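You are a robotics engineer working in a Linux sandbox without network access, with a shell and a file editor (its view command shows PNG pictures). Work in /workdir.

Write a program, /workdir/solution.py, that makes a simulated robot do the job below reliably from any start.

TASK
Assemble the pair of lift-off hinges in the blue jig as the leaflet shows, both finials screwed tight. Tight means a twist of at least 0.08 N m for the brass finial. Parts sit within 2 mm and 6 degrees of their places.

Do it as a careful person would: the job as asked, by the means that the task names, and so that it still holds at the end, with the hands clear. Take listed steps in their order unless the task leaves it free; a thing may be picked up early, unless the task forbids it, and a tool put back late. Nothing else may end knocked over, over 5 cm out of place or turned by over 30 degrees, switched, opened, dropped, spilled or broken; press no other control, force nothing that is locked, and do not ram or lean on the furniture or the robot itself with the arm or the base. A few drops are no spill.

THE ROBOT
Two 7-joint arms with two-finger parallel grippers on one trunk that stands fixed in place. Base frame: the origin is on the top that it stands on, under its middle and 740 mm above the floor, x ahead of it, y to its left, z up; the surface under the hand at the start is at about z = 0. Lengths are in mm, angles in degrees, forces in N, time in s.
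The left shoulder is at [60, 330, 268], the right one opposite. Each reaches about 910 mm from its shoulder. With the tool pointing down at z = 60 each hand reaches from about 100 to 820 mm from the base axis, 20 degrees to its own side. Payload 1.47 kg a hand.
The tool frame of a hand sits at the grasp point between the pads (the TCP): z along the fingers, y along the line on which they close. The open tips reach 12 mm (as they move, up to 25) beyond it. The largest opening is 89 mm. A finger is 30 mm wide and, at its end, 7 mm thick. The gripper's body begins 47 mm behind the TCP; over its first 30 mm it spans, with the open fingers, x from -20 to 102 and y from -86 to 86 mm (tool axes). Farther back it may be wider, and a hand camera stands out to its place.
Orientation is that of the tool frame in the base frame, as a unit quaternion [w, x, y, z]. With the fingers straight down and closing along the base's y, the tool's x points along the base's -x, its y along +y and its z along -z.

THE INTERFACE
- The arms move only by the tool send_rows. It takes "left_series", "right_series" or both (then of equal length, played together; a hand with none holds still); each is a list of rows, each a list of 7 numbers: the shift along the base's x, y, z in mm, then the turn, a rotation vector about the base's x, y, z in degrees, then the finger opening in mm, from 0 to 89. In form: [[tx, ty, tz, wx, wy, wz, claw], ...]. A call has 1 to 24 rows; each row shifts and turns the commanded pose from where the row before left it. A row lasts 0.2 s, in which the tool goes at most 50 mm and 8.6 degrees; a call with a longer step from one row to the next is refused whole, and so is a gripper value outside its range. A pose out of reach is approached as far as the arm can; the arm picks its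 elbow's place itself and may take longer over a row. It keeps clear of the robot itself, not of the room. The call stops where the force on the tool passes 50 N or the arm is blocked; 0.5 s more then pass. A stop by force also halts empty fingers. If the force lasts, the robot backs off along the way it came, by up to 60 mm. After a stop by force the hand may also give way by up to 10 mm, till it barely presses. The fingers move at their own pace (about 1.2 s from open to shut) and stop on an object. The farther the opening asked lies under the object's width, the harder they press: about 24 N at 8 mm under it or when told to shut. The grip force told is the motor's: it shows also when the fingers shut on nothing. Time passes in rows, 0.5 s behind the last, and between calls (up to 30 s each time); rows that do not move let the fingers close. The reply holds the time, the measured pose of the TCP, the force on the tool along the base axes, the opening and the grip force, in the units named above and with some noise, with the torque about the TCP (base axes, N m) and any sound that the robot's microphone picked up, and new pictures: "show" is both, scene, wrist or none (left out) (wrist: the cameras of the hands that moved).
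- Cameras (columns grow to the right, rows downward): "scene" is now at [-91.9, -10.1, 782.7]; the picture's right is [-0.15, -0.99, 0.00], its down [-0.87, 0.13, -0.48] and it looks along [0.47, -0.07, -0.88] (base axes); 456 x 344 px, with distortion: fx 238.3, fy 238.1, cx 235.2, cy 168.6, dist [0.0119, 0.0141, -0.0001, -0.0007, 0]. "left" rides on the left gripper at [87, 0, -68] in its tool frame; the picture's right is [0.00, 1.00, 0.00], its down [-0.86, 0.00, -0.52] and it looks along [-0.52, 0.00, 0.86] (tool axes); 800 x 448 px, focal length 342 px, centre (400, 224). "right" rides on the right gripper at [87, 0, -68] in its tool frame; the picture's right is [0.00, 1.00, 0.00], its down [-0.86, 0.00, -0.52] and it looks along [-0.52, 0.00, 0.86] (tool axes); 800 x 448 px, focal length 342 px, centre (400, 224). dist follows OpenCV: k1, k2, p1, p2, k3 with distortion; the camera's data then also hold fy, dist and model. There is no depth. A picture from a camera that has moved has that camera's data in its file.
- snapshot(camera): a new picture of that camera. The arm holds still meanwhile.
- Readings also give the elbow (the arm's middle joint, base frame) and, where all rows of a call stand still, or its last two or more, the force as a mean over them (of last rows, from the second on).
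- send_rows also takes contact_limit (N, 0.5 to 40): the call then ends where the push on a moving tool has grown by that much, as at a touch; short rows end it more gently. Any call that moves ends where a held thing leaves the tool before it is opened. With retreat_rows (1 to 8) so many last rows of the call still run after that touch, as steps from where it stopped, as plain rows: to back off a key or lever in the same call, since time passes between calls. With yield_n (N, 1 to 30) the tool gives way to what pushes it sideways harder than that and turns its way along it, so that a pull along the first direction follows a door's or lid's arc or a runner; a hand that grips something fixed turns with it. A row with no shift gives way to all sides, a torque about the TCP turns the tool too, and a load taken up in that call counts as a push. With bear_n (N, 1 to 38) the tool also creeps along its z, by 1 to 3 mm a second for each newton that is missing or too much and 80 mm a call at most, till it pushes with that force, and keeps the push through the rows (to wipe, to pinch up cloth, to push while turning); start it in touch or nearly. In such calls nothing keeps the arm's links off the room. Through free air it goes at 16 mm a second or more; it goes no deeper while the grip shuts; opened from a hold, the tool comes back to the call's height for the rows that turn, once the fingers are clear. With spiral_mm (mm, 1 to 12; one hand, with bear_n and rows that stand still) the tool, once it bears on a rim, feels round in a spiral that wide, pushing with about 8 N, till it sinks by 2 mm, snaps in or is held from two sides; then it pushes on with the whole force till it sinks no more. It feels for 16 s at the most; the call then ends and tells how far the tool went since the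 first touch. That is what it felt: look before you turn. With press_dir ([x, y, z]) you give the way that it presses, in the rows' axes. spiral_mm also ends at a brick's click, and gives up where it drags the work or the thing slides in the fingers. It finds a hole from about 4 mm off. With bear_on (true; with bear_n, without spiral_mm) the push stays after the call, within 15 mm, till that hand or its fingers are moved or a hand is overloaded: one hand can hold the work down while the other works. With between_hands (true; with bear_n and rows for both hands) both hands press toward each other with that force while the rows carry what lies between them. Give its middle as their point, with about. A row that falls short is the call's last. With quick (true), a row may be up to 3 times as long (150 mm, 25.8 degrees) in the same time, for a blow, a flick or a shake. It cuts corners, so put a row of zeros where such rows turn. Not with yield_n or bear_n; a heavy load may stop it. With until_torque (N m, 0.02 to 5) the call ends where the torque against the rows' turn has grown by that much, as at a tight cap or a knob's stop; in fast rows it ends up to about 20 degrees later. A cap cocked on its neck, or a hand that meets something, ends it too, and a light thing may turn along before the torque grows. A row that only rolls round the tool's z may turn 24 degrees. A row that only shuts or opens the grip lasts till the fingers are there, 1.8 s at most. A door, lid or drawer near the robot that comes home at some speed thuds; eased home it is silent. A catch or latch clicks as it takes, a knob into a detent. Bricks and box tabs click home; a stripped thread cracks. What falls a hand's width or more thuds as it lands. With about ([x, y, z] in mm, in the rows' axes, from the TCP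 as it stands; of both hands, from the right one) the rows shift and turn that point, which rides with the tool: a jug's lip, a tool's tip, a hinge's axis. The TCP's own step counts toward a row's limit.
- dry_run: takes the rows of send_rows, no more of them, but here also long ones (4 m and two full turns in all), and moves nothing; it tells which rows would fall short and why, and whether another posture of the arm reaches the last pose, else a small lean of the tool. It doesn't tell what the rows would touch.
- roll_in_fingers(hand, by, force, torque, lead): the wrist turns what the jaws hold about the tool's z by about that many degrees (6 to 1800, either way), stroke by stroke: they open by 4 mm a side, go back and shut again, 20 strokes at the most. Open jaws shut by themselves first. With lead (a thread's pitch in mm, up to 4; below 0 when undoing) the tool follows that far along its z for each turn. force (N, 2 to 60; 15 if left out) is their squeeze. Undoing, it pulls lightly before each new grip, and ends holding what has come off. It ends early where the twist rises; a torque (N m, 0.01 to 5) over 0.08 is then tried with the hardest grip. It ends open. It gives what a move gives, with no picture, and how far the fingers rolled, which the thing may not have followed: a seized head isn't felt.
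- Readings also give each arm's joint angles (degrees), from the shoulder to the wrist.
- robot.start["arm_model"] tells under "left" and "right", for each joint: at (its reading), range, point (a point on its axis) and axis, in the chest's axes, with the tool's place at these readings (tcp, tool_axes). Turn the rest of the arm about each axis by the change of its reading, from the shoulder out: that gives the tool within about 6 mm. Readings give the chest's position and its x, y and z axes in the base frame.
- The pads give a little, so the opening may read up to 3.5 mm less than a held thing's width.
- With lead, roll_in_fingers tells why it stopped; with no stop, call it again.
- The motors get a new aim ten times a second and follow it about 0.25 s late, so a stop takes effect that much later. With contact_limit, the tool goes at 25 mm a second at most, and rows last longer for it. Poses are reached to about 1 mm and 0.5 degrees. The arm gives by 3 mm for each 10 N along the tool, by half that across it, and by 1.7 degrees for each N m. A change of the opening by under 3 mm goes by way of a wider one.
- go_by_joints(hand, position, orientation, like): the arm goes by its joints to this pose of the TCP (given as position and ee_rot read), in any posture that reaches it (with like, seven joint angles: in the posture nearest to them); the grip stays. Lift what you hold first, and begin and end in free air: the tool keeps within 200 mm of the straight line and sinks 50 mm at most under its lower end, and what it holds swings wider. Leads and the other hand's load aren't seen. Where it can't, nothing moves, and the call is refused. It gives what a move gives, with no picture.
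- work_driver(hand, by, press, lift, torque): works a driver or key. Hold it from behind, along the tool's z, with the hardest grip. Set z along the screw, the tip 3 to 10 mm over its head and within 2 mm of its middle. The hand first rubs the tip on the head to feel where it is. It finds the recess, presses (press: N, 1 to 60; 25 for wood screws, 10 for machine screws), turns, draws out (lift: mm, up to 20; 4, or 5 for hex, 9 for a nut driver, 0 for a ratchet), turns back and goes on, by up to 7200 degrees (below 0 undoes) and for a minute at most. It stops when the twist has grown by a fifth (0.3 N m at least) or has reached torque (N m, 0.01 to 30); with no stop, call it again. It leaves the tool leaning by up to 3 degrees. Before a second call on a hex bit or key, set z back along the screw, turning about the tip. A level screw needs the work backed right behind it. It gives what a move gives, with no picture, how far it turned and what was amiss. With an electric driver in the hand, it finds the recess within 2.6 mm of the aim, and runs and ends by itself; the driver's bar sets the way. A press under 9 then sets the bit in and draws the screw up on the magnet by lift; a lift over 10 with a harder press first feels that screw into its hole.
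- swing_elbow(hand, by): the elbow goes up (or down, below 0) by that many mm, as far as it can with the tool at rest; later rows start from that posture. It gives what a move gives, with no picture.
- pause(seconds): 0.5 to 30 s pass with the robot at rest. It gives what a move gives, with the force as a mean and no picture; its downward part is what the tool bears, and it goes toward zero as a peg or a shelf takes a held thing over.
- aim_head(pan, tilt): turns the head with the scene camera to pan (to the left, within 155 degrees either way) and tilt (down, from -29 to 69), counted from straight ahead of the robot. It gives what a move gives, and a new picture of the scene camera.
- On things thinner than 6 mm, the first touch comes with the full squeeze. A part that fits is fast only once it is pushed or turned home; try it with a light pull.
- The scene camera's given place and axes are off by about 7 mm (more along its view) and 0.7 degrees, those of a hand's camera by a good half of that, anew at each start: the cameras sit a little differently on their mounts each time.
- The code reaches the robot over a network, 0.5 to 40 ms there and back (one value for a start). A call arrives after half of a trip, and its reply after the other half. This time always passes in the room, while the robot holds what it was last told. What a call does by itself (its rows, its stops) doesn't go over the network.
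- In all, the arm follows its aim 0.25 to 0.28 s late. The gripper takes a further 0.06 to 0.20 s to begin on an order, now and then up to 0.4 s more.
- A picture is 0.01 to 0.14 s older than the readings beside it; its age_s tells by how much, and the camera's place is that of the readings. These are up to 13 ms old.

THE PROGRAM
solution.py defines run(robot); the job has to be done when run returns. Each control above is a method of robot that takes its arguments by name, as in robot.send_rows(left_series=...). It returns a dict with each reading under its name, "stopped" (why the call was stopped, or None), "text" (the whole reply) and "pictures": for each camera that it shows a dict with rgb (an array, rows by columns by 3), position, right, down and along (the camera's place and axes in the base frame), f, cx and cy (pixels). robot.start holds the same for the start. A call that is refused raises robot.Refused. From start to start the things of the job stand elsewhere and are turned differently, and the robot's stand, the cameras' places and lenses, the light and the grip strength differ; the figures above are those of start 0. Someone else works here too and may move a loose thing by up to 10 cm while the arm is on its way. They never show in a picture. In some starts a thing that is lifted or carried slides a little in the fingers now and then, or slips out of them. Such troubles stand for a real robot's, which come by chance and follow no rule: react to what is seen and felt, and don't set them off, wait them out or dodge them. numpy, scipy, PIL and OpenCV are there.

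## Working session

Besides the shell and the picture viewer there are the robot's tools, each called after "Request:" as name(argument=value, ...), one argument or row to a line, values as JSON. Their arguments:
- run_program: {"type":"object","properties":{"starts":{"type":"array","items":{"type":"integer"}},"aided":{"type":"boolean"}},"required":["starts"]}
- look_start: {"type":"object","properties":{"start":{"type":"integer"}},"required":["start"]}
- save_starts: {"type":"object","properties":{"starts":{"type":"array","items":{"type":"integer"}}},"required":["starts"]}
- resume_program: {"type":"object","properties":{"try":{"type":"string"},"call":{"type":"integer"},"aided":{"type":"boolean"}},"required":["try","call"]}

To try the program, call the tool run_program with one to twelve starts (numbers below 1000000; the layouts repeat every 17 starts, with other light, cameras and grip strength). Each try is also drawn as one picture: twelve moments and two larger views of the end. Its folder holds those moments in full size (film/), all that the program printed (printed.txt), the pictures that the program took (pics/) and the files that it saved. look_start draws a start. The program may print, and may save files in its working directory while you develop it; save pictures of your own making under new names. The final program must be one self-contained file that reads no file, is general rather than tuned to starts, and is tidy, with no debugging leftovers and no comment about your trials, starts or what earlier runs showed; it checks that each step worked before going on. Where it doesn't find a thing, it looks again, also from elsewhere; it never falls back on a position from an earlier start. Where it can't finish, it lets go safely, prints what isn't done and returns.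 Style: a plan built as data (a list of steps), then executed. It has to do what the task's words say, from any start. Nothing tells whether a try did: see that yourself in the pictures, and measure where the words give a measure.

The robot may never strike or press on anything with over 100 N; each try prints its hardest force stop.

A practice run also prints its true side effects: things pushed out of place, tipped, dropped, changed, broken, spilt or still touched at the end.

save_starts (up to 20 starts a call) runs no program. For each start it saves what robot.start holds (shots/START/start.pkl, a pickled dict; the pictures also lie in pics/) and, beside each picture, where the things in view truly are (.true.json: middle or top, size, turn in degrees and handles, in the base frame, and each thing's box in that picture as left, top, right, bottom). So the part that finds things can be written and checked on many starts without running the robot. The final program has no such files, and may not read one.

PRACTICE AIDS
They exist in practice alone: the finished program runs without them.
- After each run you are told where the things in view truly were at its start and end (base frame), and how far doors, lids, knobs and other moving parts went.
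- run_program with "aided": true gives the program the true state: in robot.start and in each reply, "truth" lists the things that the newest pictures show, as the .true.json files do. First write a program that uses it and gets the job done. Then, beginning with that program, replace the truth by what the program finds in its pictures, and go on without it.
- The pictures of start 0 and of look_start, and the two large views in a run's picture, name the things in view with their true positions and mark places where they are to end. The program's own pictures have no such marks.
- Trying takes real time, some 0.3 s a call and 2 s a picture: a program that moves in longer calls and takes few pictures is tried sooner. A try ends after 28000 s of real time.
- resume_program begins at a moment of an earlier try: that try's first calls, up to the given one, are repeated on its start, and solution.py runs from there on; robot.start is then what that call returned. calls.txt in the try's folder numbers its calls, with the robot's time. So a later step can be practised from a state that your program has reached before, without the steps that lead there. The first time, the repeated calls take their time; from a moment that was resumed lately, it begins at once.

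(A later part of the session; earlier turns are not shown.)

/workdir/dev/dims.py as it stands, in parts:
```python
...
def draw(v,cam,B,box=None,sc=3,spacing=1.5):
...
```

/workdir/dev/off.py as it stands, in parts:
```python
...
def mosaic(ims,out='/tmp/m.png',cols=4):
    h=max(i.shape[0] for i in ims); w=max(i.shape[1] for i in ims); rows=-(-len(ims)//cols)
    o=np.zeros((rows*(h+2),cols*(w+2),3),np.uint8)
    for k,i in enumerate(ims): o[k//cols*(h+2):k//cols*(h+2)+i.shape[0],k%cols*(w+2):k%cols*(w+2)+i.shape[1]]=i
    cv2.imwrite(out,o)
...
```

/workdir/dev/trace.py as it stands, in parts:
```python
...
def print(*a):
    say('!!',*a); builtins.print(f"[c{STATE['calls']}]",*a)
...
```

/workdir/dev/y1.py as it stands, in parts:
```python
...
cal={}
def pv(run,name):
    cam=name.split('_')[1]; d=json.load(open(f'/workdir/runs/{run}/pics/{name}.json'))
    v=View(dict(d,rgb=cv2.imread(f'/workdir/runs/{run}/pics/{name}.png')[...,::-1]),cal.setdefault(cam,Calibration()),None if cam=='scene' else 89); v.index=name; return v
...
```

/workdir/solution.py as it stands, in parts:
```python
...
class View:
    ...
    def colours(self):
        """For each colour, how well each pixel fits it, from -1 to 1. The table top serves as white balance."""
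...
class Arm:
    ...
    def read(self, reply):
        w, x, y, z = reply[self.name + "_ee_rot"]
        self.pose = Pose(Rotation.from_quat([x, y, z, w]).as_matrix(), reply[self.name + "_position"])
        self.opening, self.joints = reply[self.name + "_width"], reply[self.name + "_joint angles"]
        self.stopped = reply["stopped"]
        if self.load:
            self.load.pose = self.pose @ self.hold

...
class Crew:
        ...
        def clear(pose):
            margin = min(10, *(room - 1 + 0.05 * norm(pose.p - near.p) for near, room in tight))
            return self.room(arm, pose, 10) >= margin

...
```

```bash
cd /workdir; cat > dev/z5.py <<'E'
import sys; sys.path.insert(0,'/workdir/dev')
from y1 import *
g=lambda a:cv2.cvtColor((127+127*a.astype(np.float32)).astype(np.uint8),cv2.COLOR_GRAY2BGR)
ims=[]
for run,n in (('051_start150','313_right'),('052_start155','324_right'),('052_start155','391_left'),('052_start157','299_right'),('052_start157','414_left')):
    cal.clear(); old=pv(run,n); old.colours; cal.clear()
    names=sorted((n[:-4] for n in os.listdir(f'/workdir/runs/{run}/pics') if n.endswith('png')),key=lambda n:int(n.split('_')[0]))
    for m in names[4:16]: pv(run,m).colours
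    v=pv(run,n)
    ims+=[cv2.resize(x,None,fx=.42,fy=.42,interpolation=cv2.INTER_AREA) for x in (draw(v,[]),g(old.colours['steel']),g(v.colours['steel']))]
mosaic(ims,cols=3)
E
python3 dev/z5.py; cat src/[1-9]*.py > solution.py; python3 -c "import ast;ast.parse(open('/workdir/solution.py').read())"; cp solution.py dev/solution_053.py; cp -r src dev/src_053
```

```text
(no output)
```

View /tmp/m.png

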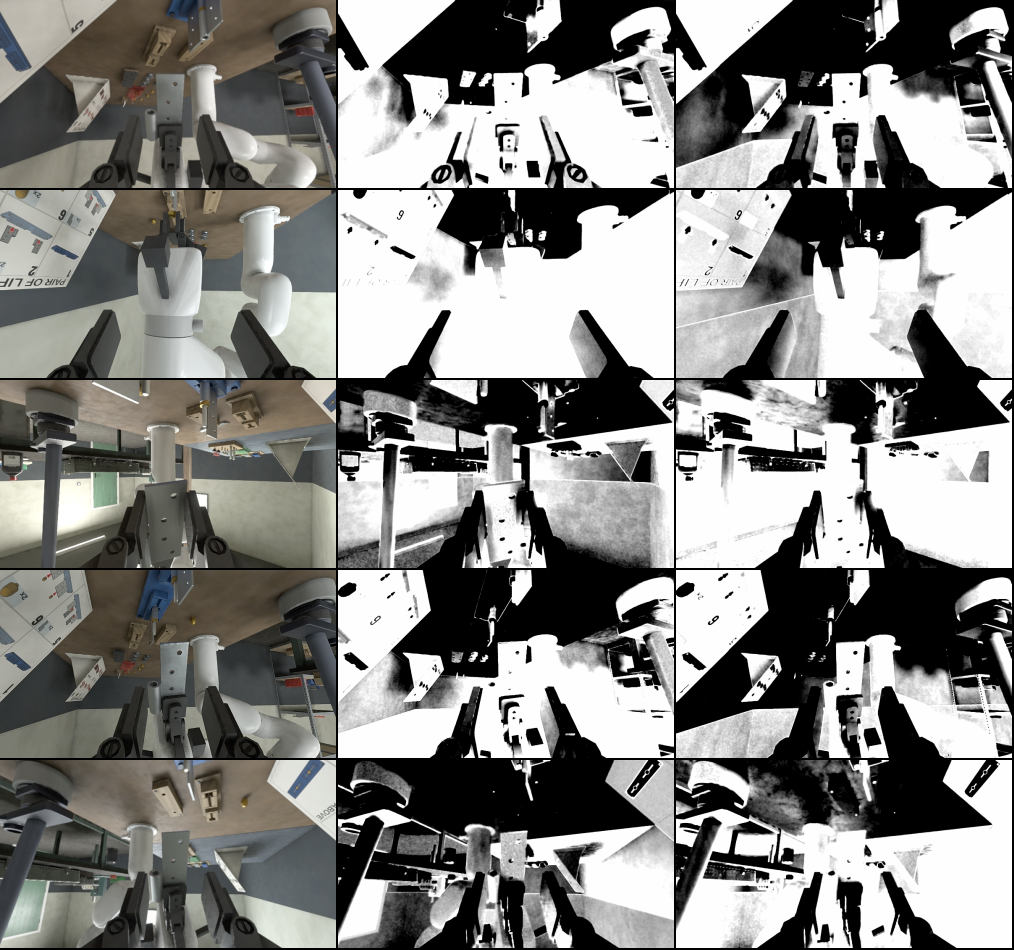

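Request:
run_program(
  starts=[159,161,162,163,164,165],
)

```text
start 159: the program ran to its end; ended at 712 s after 410 calls; force stops 0; side effects: none; picture: runs/053_start159/film.png
truly, at the start (base frame, mm): frame leaf middle [350.0, 119.0, 58.0], turned 90.0 degrees; door leaf middle [304.0, 231.0, 9.0], turned -18.0 degrees; frame leaf middle [350.0, -359.0, 58.0], turned -90.0 degrees; door leaf middle [421.0, -478.0, 9.0], turned 79.0 degrees; brass finial middle [405.0, -107.0, 13.0], turned -105.0 degrees; leaflet middle [571.0, -81.0, 133.0], turned -96.0 degrees
truly, at the end (base frame, mm): frame leaf middle [330.0, -33.0, 60.0], turned 90.0 degrees; brass bearing ring middle [330.0, -53.0, 60.0], turned -150.0 degrees; door leaf middle [330.0, -70.0, 60.0], turned -90.0 degrees; frame leaf middle [330.0, -207.0, 60.0], turned -91.0 degrees; steel pivot pin middle [330.0, -186.0, 60.0], turned -74.0 degrees; brass bearing ring middle [330.0, -186.0, 60.0], turned -34.0 degrees; door leaf middle [330.0, -170.0, 60.0], turned 91.0 degrees; brass finial middle [330.0, -54.0, 118.0], turned 105.0 degrees; grooved roller middle [310.0, 410.0, 9.0], turned -90.0 degrees; grooved roller middle [242.0, 445.0, 9.0], turned -90.0 degrees; grooved roller middle [310.0, 480.0, 9.0], turned -90.0 degrees; black bridge plate middle [400.0, 470.0, 21.0], turned -90.0 degrees; grooved roller middle [242.0, 515.0, 9.0], turned -90.0 degrees; grooved roller middle [310.0, 550.0, 9.0], turned -90.0 degrees; guide pillar middle [185.0, -820.0, 54.0], turned -90.0 degrees; hole punch middle [135.0, -820.0, 29.0], turned -90.0 degrees

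start 161: the program ran to its end; ended at 992 s after 524 calls; force stops 0; side effects: none; picture: runs/053_start161/film.png
truly, at the start (base frame, mm): frame leaf middle [350.0, 169.0, 58.0], turned 90.0 degrees; door leaf middle [168.0, 94.0, 5.0], turned 142.0 degrees; frame leaf middle [350.0, -309.0, 58.0], turned -90.0 degrees; door leaf middle [433.0, -415.0, 5.0], turned -25.0 degrees; brass finial middle [443.0, 287.0, 13.0], turned -77.0 degrees; brass finial middle [444.0, -338.0, 8.0], turned 113.0 degrees; leaflet middle [535.0, -105.0, 133.0], turned -95.0 degrees
truly, at the end (base frame, mm): frame leaf middle [330.0, 17.0, 60.0], turned 91.0 degrees; brass bearing ring middle [330.0, -4.0, 60.0], turned -142.0 degrees; door leaf middle [330.0, -20.0, 60.0], turned -89.0 degrees; frame leaf middle [330.0, -157.0, 60.0], turned -90.0 degrees; brass bearing ring middle [330.0, -136.0, 60.0], turned -27.0 degrees; door leaf middle [330.0, -120.0, 60.0], turned 91.0 degrees; brass finial middle [330.0, -4.0, 118.0], turned 29.0 degrees; grooved roller middle [310.0, 460.0, 9.0], turned -90.0 degrees; grooved roller middle [242.0, 495.0, 9.0], turned -90.0 degrees; grooved roller middle [310.0, 530.0, 9.0], turned -90.0 degrees; black bridge plate middle [400.0, 520.0, 21.0], turned -90.0 degrees; grooved roller middle [242.0, 565.0, 9.0], turned -90.0 degrees; grooved roller middle [310.0, 600.0, 9.0], turned -90.0 degrees; guide pillar middle [185.0, -770.0, 54.0], turned -90.0 degrees; hole punch middle [135.0, -770.0, 29.0], turned -90.0 degrees; guide pillar middle [185.0, -830.0, 54.0], turned -90.0 degrees
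make_room: the part does not come free

start 162: the program ran to its end; ended at 877 s after 483 calls; force stops 0; side effects: none; picture: runs/053_start162/film.png
truly, at the start (base frame, mm): frame leaf middle [350.0, 219.0, 58.0], turned 90.0 degrees; door leaf middle [269.0, 81.0, 9.0], turned 24.0 degrees; frame leaf middle [350.0, -259.0, 58.0], turned -90.0 degrees; door leaf middle [393.0, -59.0, 9.0], turned 45.0 degrees; brass finial middle [339.0, -417.0, 13.0], turned 50.0 degrees; leaflet middle [595.0, -96.0, 133.0], turned -91.0 degrees; grooved roller middle [310.0, 510.0, 9.0], turned -90.0 degrees; black bridge plate middle [400.0, 570.0, 21.0], turned -90.0 degrees
truly, at the end (base frame, mm): frame leaf middle [330.0, 67.0, 60.0], turned 90.0 degrees; brass bearing ring middle [330.0, 47.0, 60.0], turned -134.0 degrees; door leaf middle [330.0, 31.0, 60.0], turned -89.0 degrees; frame leaf middle [330.0, -107.0, 60.0], turned -89.0 degrees; brass bearing ring middle [330.0, -86.0, 60.0], turned 165.0 degrees; door leaf middle [330.0, -70.0, 60.0], turned 91.0 degrees; brass finial middle [330.0, 47.0, 118.0], turned -46.0 degrees; brass finial middle [330.0, -86.0, 118.0], turned 37.0 degrees; grooved roller middle [310.0, 510.0, 9.0], turned -90.0 degrees; grooved roller middle [242.0, 545.0, 9.0], turned -90.0 degrees; grooved roller middle [310.0, 580.0, 9.0], turned -90.0 degrees; black bridge plate middle [400.0, 570.0, 21.0], turned -90.0 degrees; grooved roller middle [242.0, 615.0, 9.0], turned -90.0 degrees; guide pillar middle [185.0, -720.0, 54.0], turned -90.0 degrees; grooved roller middle [310.0, 650.0, 9.0], turned -90.0 degrees; hole punch middle [135.0, -720.0, 29.0], turned -90.0 degrees
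seat: the right door leaf has slipped out of the right hand

start 163: the program ran to its end; ended at 959 s after 541 calls; force stops 0; side effects: none; picture: runs/053_start163/film.png
truly, at the start (base frame, mm): frame leaf middle [300.0, 269.0, 58.0], turned 90.0 degrees; door leaf middle [109.0, 138.0, 5.0], turned -6.0 degrees; frame leaf middle [300.0, -209.0, 58.0], turned -90.0 degrees; door leaf middle [216.0, 15.0, 5.0], turned 170.0 degrees; leaflet middle [536.0, 94.0, 133.0], turned -90.0 degrees
truly, at the end (base frame, mm): frame leaf middle [280.0, 117.0, 60.0], turned 91.0 degrees; brass bearing ring middle [280.0, 96.0, 60.0], turned -13.0 degrees; door leaf middle [280.0, 80.0, 60.0], turned -90.0 degrees; frame leaf middle [280.0, -57.0, 60.0], turned -89.0 degrees; brass bearing ring middle [280.0, -36.0, 60.0], turned 12.0 degrees; door leaf middle [280.0, -20.0, 60.0], turned 89.0 degrees; brass finial middle [280.0, 96.0, 118.0], turned 129.0 degrees; brass finial middle [280.0, -36.0, 118.0], turned -176.0 degrees; grooved roller middle [260.0, 560.0, 9.0], turned -90.0 degrees; black bridge plate middle [350.0, 620.0, 21.0], turned -90.0 degrees; grooved roller middle [192.0, 595.0, 9.0], turned -90.0 degrees; grooved roller middle [260.0, 630.0, 9.0], turned -90.0 degrees; grooved roller middle [192.0, 665.0, 9.0], turned -90.0 degrees; grooved roller middle [260.0, 700.0, 9.0], turned -90.0 degrees; guide pillar middle [135.0, -670.0, 54.0], turned -90.0 degrees; guide pillar middle [135.0, -730.0, 54.0], turned -90.0 degrees
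make_room: the fingers did not shut on the right door leaf as they should
seat: the left door leaf has slipped out of the right hand

start 164: the program ran to its end; ended at 712 s after 454 calls; force stops 0; side effects: none; picture: runs/053_start164/film.png
truly, at the start (base frame, mm): frame leaf middle [350.0, 69.0, 58.0], turned 90.0 degrees; steel pivot pin middle [245.0, 25.0, 46.0], turned -90.0 degrees; door leaf middle [419.0, 8.0, 7.0], turned -156.0 degrees; frame leaf middle [350.0, -409.0, 58.0], turned -90.0 degrees; steel pivot pin middle [245.0, -365.0, 46.0], turned -90.0 degrees; brass bearing ring middle [249.0, -412.0, 27.0], turned -93.0 degrees; door leaf middle [81.0, -449.0, 5.0], turned 67.0 degrees; brass finial middle [164.0, 158.0, 13.0], turned 28.0 degrees; brass finial middle [249.0, -282.0, 13.0], turned 149.0 degrees; guide pillar middle [185.0, -870.0, 54.0], turned -90.0 degrees; hole punch middle [135.0, -870.0, 29.0], turned -90.0 degrees; black thumb screw middle [83.0, -885.0, 28.0], turned -90.0 degrees; guide pillar middle [185.0, -930.0, 54.0], turned -90.0 degrees; hole punch middle [135.0, -920.0, 29.0], turned -90.0 degrees; hole punch middle [135.0, -970.0, 29.0], turned -90.0 degrees; leaflet middle [573.0, -288.0, 133.0], turned -93.0 degrees
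truly, at the end (base frame, mm): frame leaf middle [330.0, -83.0, 60.0], turned 90.0 degrees; brass bearing ring middle [330.0, -104.0, 60.0], turned -170.0 degrees; door leaf middle [330.0, -120.0, 60.0], turned -91.0 degrees; frame leaf middle [330.0, -257.0, 60.0], turned -90.0 degrees; steel pivot pin middle [330.0, -236.0, 60.0], turned -59.0 degrees; brass bearing ring middle [330.0, -236.0, 60.0], turned -47.0 degrees; door leaf middle [330.0, -221.0, 60.0], turned 89.0 degrees; brass finial middle [330.0, -104.0, 118.0], turned -123.0 degrees; brass finial middle [329.0, -237.0, 118.0], turned -16.0 degrees; grooved roller middle [310.0, 360.0, 9.0], turned -90.0 degrees; grooved roller middle [310.0, 430.0, 9.0], turned -90.0 degrees; grooved roller middle [242.0, 465.0, 9.0], turned -90.0 degrees; black bridge plate middle [400.0, 420.0, 21.0], turned -90.0 degrees; grooved roller middle [310.0, 500.0, 9.0], turned -90.0 degrees; leaflet middle [573.0, -288.0, 133.0], turned -93.0 degrees; guide pillar middle [185.0, -870.0, 54.0], turned -90.0 degrees
seat: no arm finds a way there

start 165: the program ran to its end; ended at 813 s after 457 calls; force stops 0; side effects: none; picture: runs/053_start165/film.png
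truly, at the start (base frame, mm): frame leaf middle [300.0, 269.0, 58.0], turned 90.0 degrees; door leaf middle [177.0, 164.0, 5.0], turned -127.0 degrees; frame leaf middle [300.0, -209.0, 58.0], turned -90.0 degrees; door leaf middle [373.0, -298.0, 7.0], turned -146.0 degrees; leaflet middle [524.0, 87.0, 133.0], turned -83.0 degrees; black bridge plate middle [350.0, 620.0, 21.0], turned -90.0 degrees; grooved roller middle [260.0, 630.0, 9.0], turned -90.0 degrees
truly, at the end (base frame, mm): frame leaf middle [280.0, 117.0, 60.0], turned 90.0 degrees; brass bearing ring middle [280.0, 96.0, 60.0], turned -165.0 degrees; door leaf middle [280.0, 80.0, 60.0], turned -89.0 degrees; frame leaf middle [280.0, -57.0, 60.0], turned -90.0 degrees; brass bearing ring middle [280.0, -37.0, 60.0], turned 12.0 degrees; door leaf middle [280.0, -21.0, 60.0], turned 91.0 degrees; brass finial middle [280.0, 96.0, 118.0], turned 124.0 degrees; brass finial middle [280.0, -37.0, 118.0], turned -171.0 degrees; grooved roller middle [260.0, 560.0, 9.0], turned -90.0 degrees; black bridge plate middle [350.0, 620.0, 21.0], turned -90.0 degrees; grooved roller middle [192.0, 595.0, 9.0], turned -90.0 degrees; grooved roller middle [260.0, 630.0, 9.0], turned -90.0 degrees; grooved roller middle [192.0, 665.0, 9.0], turned -90.0 degrees; grooved roller middle [260.0, 700.0, 9.0], turned -90.0 degrees; guide pillar middle [135.0, -670.0, 54.0], turned -90.0 degrees; guide pillar middle [135.0, -730.0, 54.0], turned -90.0 degrees
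```

```bash
cd /workdir; python3 dev/y5.py 053_start159:330:-186 053_start161:330:-136 052_start155:$(python3 - <<'E'
print("330:47")
E
); cat dev/y5.py; ls runs/052_start155
```

```text
# y5.py run:x:y ... : the last close views of a station, with the goal outlines of ring and finial
import sys; sys.path.insert(0,'/workdir/dev')
from y1 import *
ims=[]
for a in sys.argv[1:]:
    run,x,y=a.split(':'); at=vec(float(x),float(y),80)
    names=sorted((n[:-4] for n in os.listdir(f'/workdir/runs/{run}/pics') if n.endswith('png')),key=lambda n:int(n.split('_')[0]))
    for n in names[-3:]:
        v=pv(run,n); im=crop(v,[],260,1,at=at); cv2.putText(im,run[4:]+' '+n,(3,12),0,.4,(0,255,255)); ims.append(cv2.resize(im,None,fx=1.25,fy=1.25))
mosaic(ims,cols=3)
calls.txt
film
film.png
pics
printed.txt
solution.py
```

View /tmp/m.png

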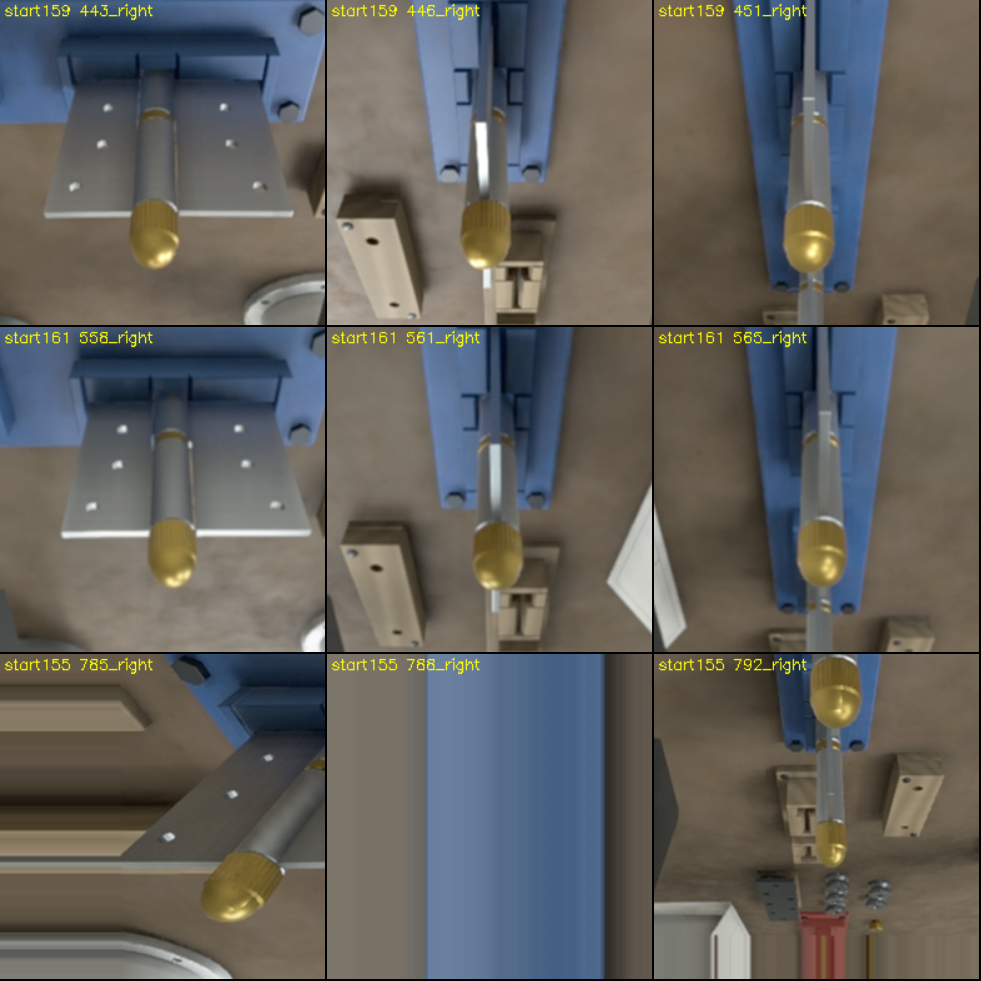

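Request:
run_program(
  starts=[166,167,168,169,170],
)

```text
start 166: the program ran to its end; ended at 838 s after 468 calls; force stops 0; side effects: none; picture: runs/054_start166/film.png
truly, at the start (base frame, mm): frame leaf middle [350.0, 219.0, 58.0], turned 90.0 degrees; steel pivot pin middle [245.0, 175.0, 46.0], turned -90.0 degrees; brass bearing ring middle [246.0, 229.0, 27.0], turned -111.0 degrees; door leaf middle [179.0, 159.0, 5.0], turned -168.0 degrees; frame leaf middle [350.0, -259.0, 58.0], turned -90.0 degrees; steel pivot pin middle [245.0, -215.0, 46.0], turned -90.0 degrees; door leaf middle [284.0, -172.0, 10.0], turned -111.0 degrees; brass finial middle [417.0, 135.0, 13.0], turned -82.0 degrees; brass finial middle [414.0, -256.0, 13.0], turned -50.0 degrees; leaflet middle [577.0, 55.0, 133.0], turned -96.0 degrees
truly, at the end (base frame, mm): frame leaf middle [330.0, 67.0, 60.0], turned 91.0 degrees; brass bearing ring middle [330.0, 46.0, 60.0], turned -156.0 degrees; door leaf middle [330.0, 30.0, 60.0], turned -89.0 degrees; frame leaf middle [330.0, -107.0, 60.0], turned -90.0 degrees; brass bearing ring middle [330.0, -86.0, 60.0], turned 22.0 degrees; door leaf middle [330.0, -71.0, 60.0], turned 91.0 degrees; brass finial middle [330.0, 46.0, 118.0], turned 72.0 degrees; brass finial middle [330.0, -87.0, 118.0], turned -154.0 degrees; grooved roller middle [310.0, 510.0, 9.0], turned -90.0 degrees; grooved roller middle [242.0, 545.0, 9.0], turned -90.0 degrees; grooved roller middle [310.0, 580.0, 9.0], turned -90.0 degrees; black bridge plate middle [400.0, 570.0, 21.0], turned -90.0 degrees; grooved roller middle [242.0, 615.0, 9.0], turned -90.0 degrees; guide pillar middle [185.0, -720.0, 54.0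], turned -90.0 degrees; grooved roller middle [310.0, 650.0, 9.0], turned -90.0 degrees; hole punch middle [135.0, -720.0, 29.0], turned -90.0 degrees
make_room: the right door leaf has slipped out of the right hand

start 167: the program ran to its end; ended at 778 s after 444 calls; force stops 0; side effects: none; picture: runs/054_start167/film.png
truly, at the start (base frame, mm): frame leaf middle [300.0, 169.0, 58.0], turned 90.0 degrees; door leaf middle [360.0, 171.0, 5.0], turned 6.0 degrees; frame leaf middle [300.0, -309.0, 58.0], turned -90.0 degrees; door leaf middle [354.0, -468.0, 9.0], turned -131.0 degrees; brass finial middle [247.0, -91.0, 23.0], turned 115.0 degrees; leaflet middle [481.0, -165.0, 133.0], turned -94.0 degrees
truly, at the end (base frame, mm): frame leaf middle [280.0, 17.0, 60.0], turned 90.0 degrees; door leaf middle [280.0, -20.0, 60.0], turned -89.0 degrees; frame leaf middle [280.0, -157.0, 60.0], turned -90.0 degrees; brass bearing ring middle [280.0, -137.0, 60.0], turned 34.0 degrees; door leaf middle [280.0, -121.0, 60.0], turned 91.0 degrees; brass finial middle [279.0, -4.0, 118.0], turned 153.0 degrees; grooved roller middle [260.0, 460.0, 9.0], turned -90.0 degrees; black bridge plate middle [350.0, 520.0, 21.0], turned -90.0 degrees; grooved roller middle [260.0, 530.0, 9.0], turned -90.0 degrees; grooved roller middle [192.0, 565.0, 9.0], turned -90.0 degrees; grooved roller middle [260.0, 600.0, 9.0], turned -90.0 degrees; guide pillar middle [135.0, -770.0, 54.0], turned -90.0 degrees; guide pillar middle [135.0, -830.0, 54.0], turned -90.0 degrees

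start 168: the program ran to its end; ended at 700 s after 389 calls; force stops 0; side effects: none; picture: runs/054_start168/film.png
truly, at the start (base frame, mm): frame leaf middle [350.0, 269.0, 58.0], turned 90.0 degrees; door leaf middle [453.0, 381.0, 5.0], turned -110.0 degrees; frame leaf middle [350.0, -209.0, 58.0], turned -90.0 degrees; door leaf middle [215.0, -323.0, 5.0], turned -52.0 degrees; brass finial middle [440.0, 131.0, 13.0], turned -67.0 degrees; leaflet middle [595.0, 1.0, 133.0], turned -92.0 degrees; grooved roller middle [310.0, 560.0, 9.0], turned -90.0 degrees
truly, at the end (base frame, mm): frame leaf middle [330.0, 117.0, 60.0], turned 90.0 degrees; brass bearing ring middle [330.0, 96.0, 60.0], turned -163.0 degrees; door leaf middle [330.0, 80.0, 60.0], turned -89.0 degrees; frame leaf middle [330.0, -57.0, 60.0], turned -89.0 degrees; brass bearing ring middle [330.0, -36.0, 60.0], turned 27.0 degrees; door leaf middle [330.0, -20.0, 60.0], turned 91.0 degrees; brass finial middle [330.0, 96.0, 118.0], turned 86.0 degrees; brass finial middle [330.0, -36.0, 118.0], turned -126.0 degrees; grooved roller middle [310.0, 560.0, 9.0], turned -90.0 degrees; grooved roller middle [242.0, 595.0, 9.0], turned -90.0 degrees; grooved roller middle [310.0, 630.0, 9.0], turned -90.0 degrees; black bridge plate middle [400.0, 620.0, 21.0], turned -90.0 degrees; grooved roller middle [242.0, 665.0, 9.0], turned -90.0 degrees; guide pillar middle [185.0, -670.0, 54.0], turned -90.0 degrees; grooved roller middle [310.0, 700.0, 9.0], turned -90.0 degrees; hole punch middle [135.0, -670.0, 29.0], turned -90.0 degrees

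start 169: the program ran to its end; ended at 786 s after 480 calls; force stops 0; side effects: none; picture: runs/054_start169/film.png
truly, at the start (base frame, mm): frame leaf middle [350.0, 219.0, 58.0], turned 90.0 degrees; door leaf middle [438.0, 327.0, 5.0], turned 118.0 degrees; frame leaf middle [350.0, -259.0, 58.0], turned -90.0 degrees; door leaf middle [366.0, -411.0, 9.0], turned 111.0 degrees; brass finial middle [387.0, -284.0, 13.0], turned 10.0 degrees; leaflet middle [568.0, -121.0, 133.0], turned -91.0 degrees; grooved roller middle [310.0, 510.0, 9.0], turned -90.0 degrees; black bridge plate middle [400.0, 570.0, 21.0], turned -90.0 degrees
truly, at the end (base frame, mm): frame leaf middle [330.0, 67.0, 60.0], turned 91.0 degrees; brass bearing ring middle [330.0, 46.0, 60.0], turned -129.0 degrees; door leaf middle [330.0, 30.0, 60.0], turned -89.0 degrees; frame leaf middle [330.0, -107.0, 60.0], turned -90.0 degrees; brass bearing ring middle [330.0, -87.0, 60.0], turned -55.0 degrees; door leaf middle [330.0, -71.0, 60.0], turned 91.0 degrees; brass finial middle [330.0, 46.0, 118.0], turned -89.0 degrees; brass finial middle [330.0, -87.0, 118.0], turned -79.0 degrees; grooved roller middle [310.0, 510.0, 9.0], turned -90.0 degrees; grooved roller middle [242.0, 545.0, 9.0], turned -90.0 degrees; grooved roller middle [310.0, 580.0, 9.0], turned -90.0 degrees; black bridge plate middle [400.0, 570.0, 21.0], turned -90.0 degrees; grooved roller middle [242.0, 615.0, 9.0], turned -90.0 degrees; guide pillar middle [185.0, -720.0, 54.0], turned -90.0 degrees; grooved roller middle [310.0, 650.0, 9.0], turned -90.0 degrees; hole punch middle [135.0, -720.0, 29.0], turned -90.0 degrees

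start 170: the program ran to its end; ended at 685 s after 380 calls; force stops 0; side effects: none; picture: runs/054_start170/film.png
truly, at the start (base frame, mm): frame leaf middle [350.0, 169.0, 58.0], turned 90.0 degrees; steel pivot pin middle [245.0, 125.0, 46.0], turned -90.0 degrees; door leaf middle [271.0, 269.0, 7.0], turned 69.0 degrees; frame leaf middle [350.0, -309.0, 58.0], turned -90.0 degrees; steel pivot pin middle [245.0, -265.0, 46.0], turned -90.0 degrees; brass bearing ring middle [247.0, -303.0, 27.0], turned -104.0 degrees; door leaf middle [373.0, -471.0, 5.0], turned -67.0 degrees; brass finial middle [408.0, 295.0, 13.0], turned -129.0 degrees; brass finial middle [446.0, -269.0, 13.0], turned 63.0 degrees; leaflet middle [590.0, -154.0, 133.0], turned -95.0 degrees; grooved roller middle [310.0, 460.0, 9.0], turned -90.0 degrees; black bridge plate middle [400.0, 520.0, 21.0], turned -90.0 degrees; grooved roller middle [242.0, 495.0, 9.0], turned -90.0 degrees; grooved roller middle [310.0, 530.0, 9.0], turned -90.0 degrees
truly, at the end (base frame, mm): frame leaf middle [330.0, 17.0, 60.0], turned 90.0 degrees; brass bearing ring middle [330.0, -4.0, 60.0], turned -128.0 degrees; door leaf middle [330.0, -19.0, 60.0], turned -89.0 degrees; frame leaf middle [330.0, -157.0, 60.0], turned -90.0 degrees; brass bearing ring middle [330.0, -137.0, 60.0], turned 17.0 degrees; door leaf middle [330.0, -121.0, 60.0], turned 91.0 degrees; brass finial middle [329.0, -3.0, 118.0], turned -22.0 degrees; grooved roller middle [310.0, 460.0, 9.0], turned -90.0 degrees; grooved roller middle [242.0, 495.0, 9.0], turned -90.0 degrees; grooved roller middle [310.0, 530.0, 9.0], turned -90.0 degrees; black bridge plate middle [400.0, 520.0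, 21.0], turned -90.0 degrees; grooved roller middle [242.0, 565.0, 9.0], turned -90.0 degrees; grooved roller middle [310.0, 600.0, 9.0], turned -90.0 degrees; guide pillar middle [185.0, -770.0, 54.0], turned -90.0 degrees; hole punch middle [135.0, -770.0, 29.0], turned -90.0 degrees; guide pillar middle [185.0, -830.0, 54.0], turned -90.0 degrees
```

```bash
cd /workdir; python3 dev/y5.py 054_start167:280:-137 054_start170:330:-137 054_start167:280:-4; cmp solution.py runs/054_start170/solution.py && echo "same as run"; python3 dev/lint.py; grep -n -i "open(\|pickle\|truth\|imwrite\|print(\|trial\|debug" solution.py; wc -l solution.py; head -30 solution.py; tail -n +1 runs/05[34]_*/printed.txt
```

```text
same as run
unused ['run']
undefined set()
2100:            print(f"{step}: {trouble}")
2130:        print("Not done:", ", ".join(" ".join([step, *(name_of(*key) for key in keys)]) for step, *keys in undone))
2130 solution.py
"""Assembles the pair of lift-off hinges in their jig.

Every thing is found by fitting its shape to the pictures of the hands' cameras. PLAN, at the end, lists the steps;
each one checks its result, and is tried anew from what is then seen if something went wrong.
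"""
import collections
import contextlib
import functools
import itertools
import math

import cv2
import numpy as np
from scipy.ndimage import distance_transform_edt
from scipy.spatial.transform import Rotation

X, Y, Z = np.eye(3)
HANDS, SIDES = ("left", "right"), (1, -1)
RANDOM = np.random.default_rng(0)


# ---------------------------------------------------------------- geometry

def vec(*values):
    return np.array(values, float)


def unit(v):
    v = np.asarray(v, float)
    return v / np.maximum(np.linalg.norm(v, axis=-1, keepdims=True), 1e-9)
==> runs/053_start159/printed.txt <==

==> runs/053_start161/printed.txt <==
make_room: the part does not come free

==> runs/053_start162/printed.txt <==
seat: the right door leaf has slipped out of the right hand

==> runs/053_start163/printed.txt <==
make_room: the fingers did not shut on the right door leaf as they should
seat: the left door leaf has slipped out of the right hand

==> runs/053_start164/printed.txt <==
seat: no arm finds a way there

==> runs/053_start165/printed.txt <==

==> runs/054_start166/printed.txt <==
make_room: the right door leaf has slipped out of the right hand

==> runs/054_start167/printed.txt <==

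==> runs/054_start168/printed.txt <==

==> runs/054_start169/printed.txt <==

==> runs/054_start170/printed.txt <==
```

View /tmp/m.png

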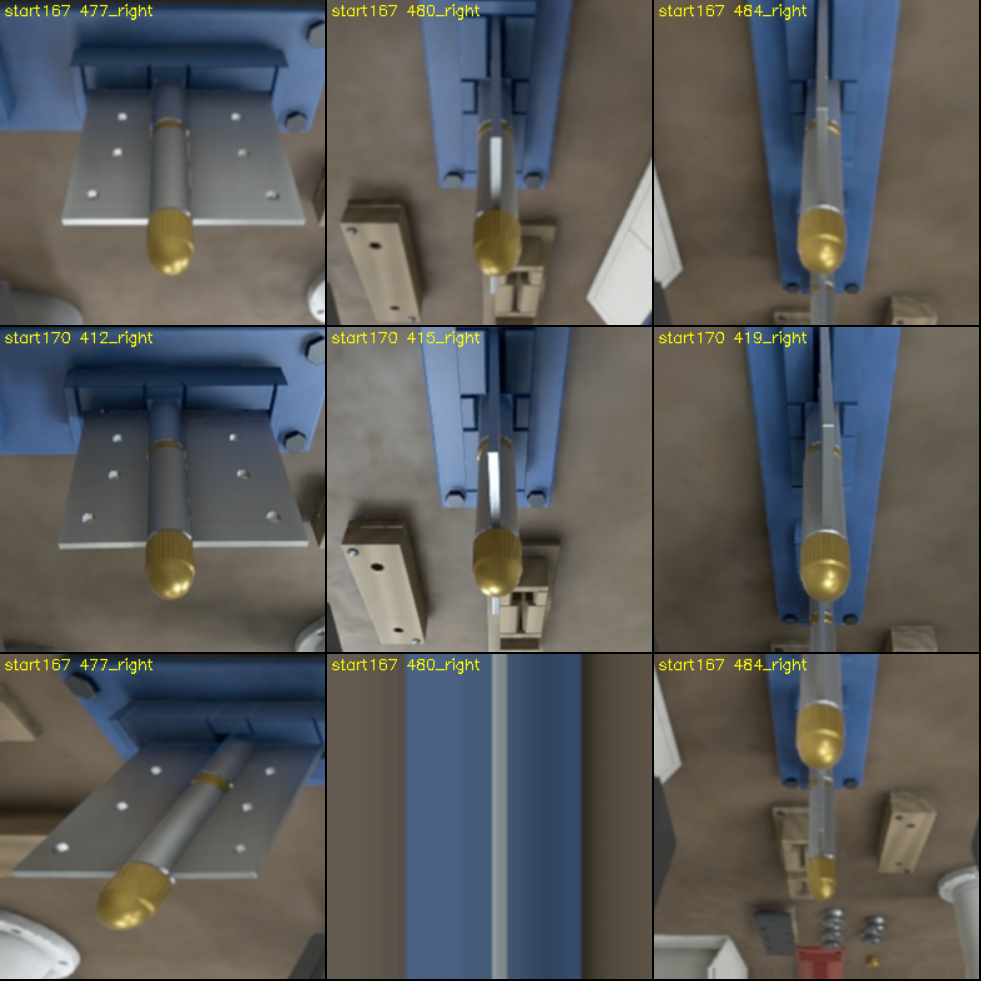

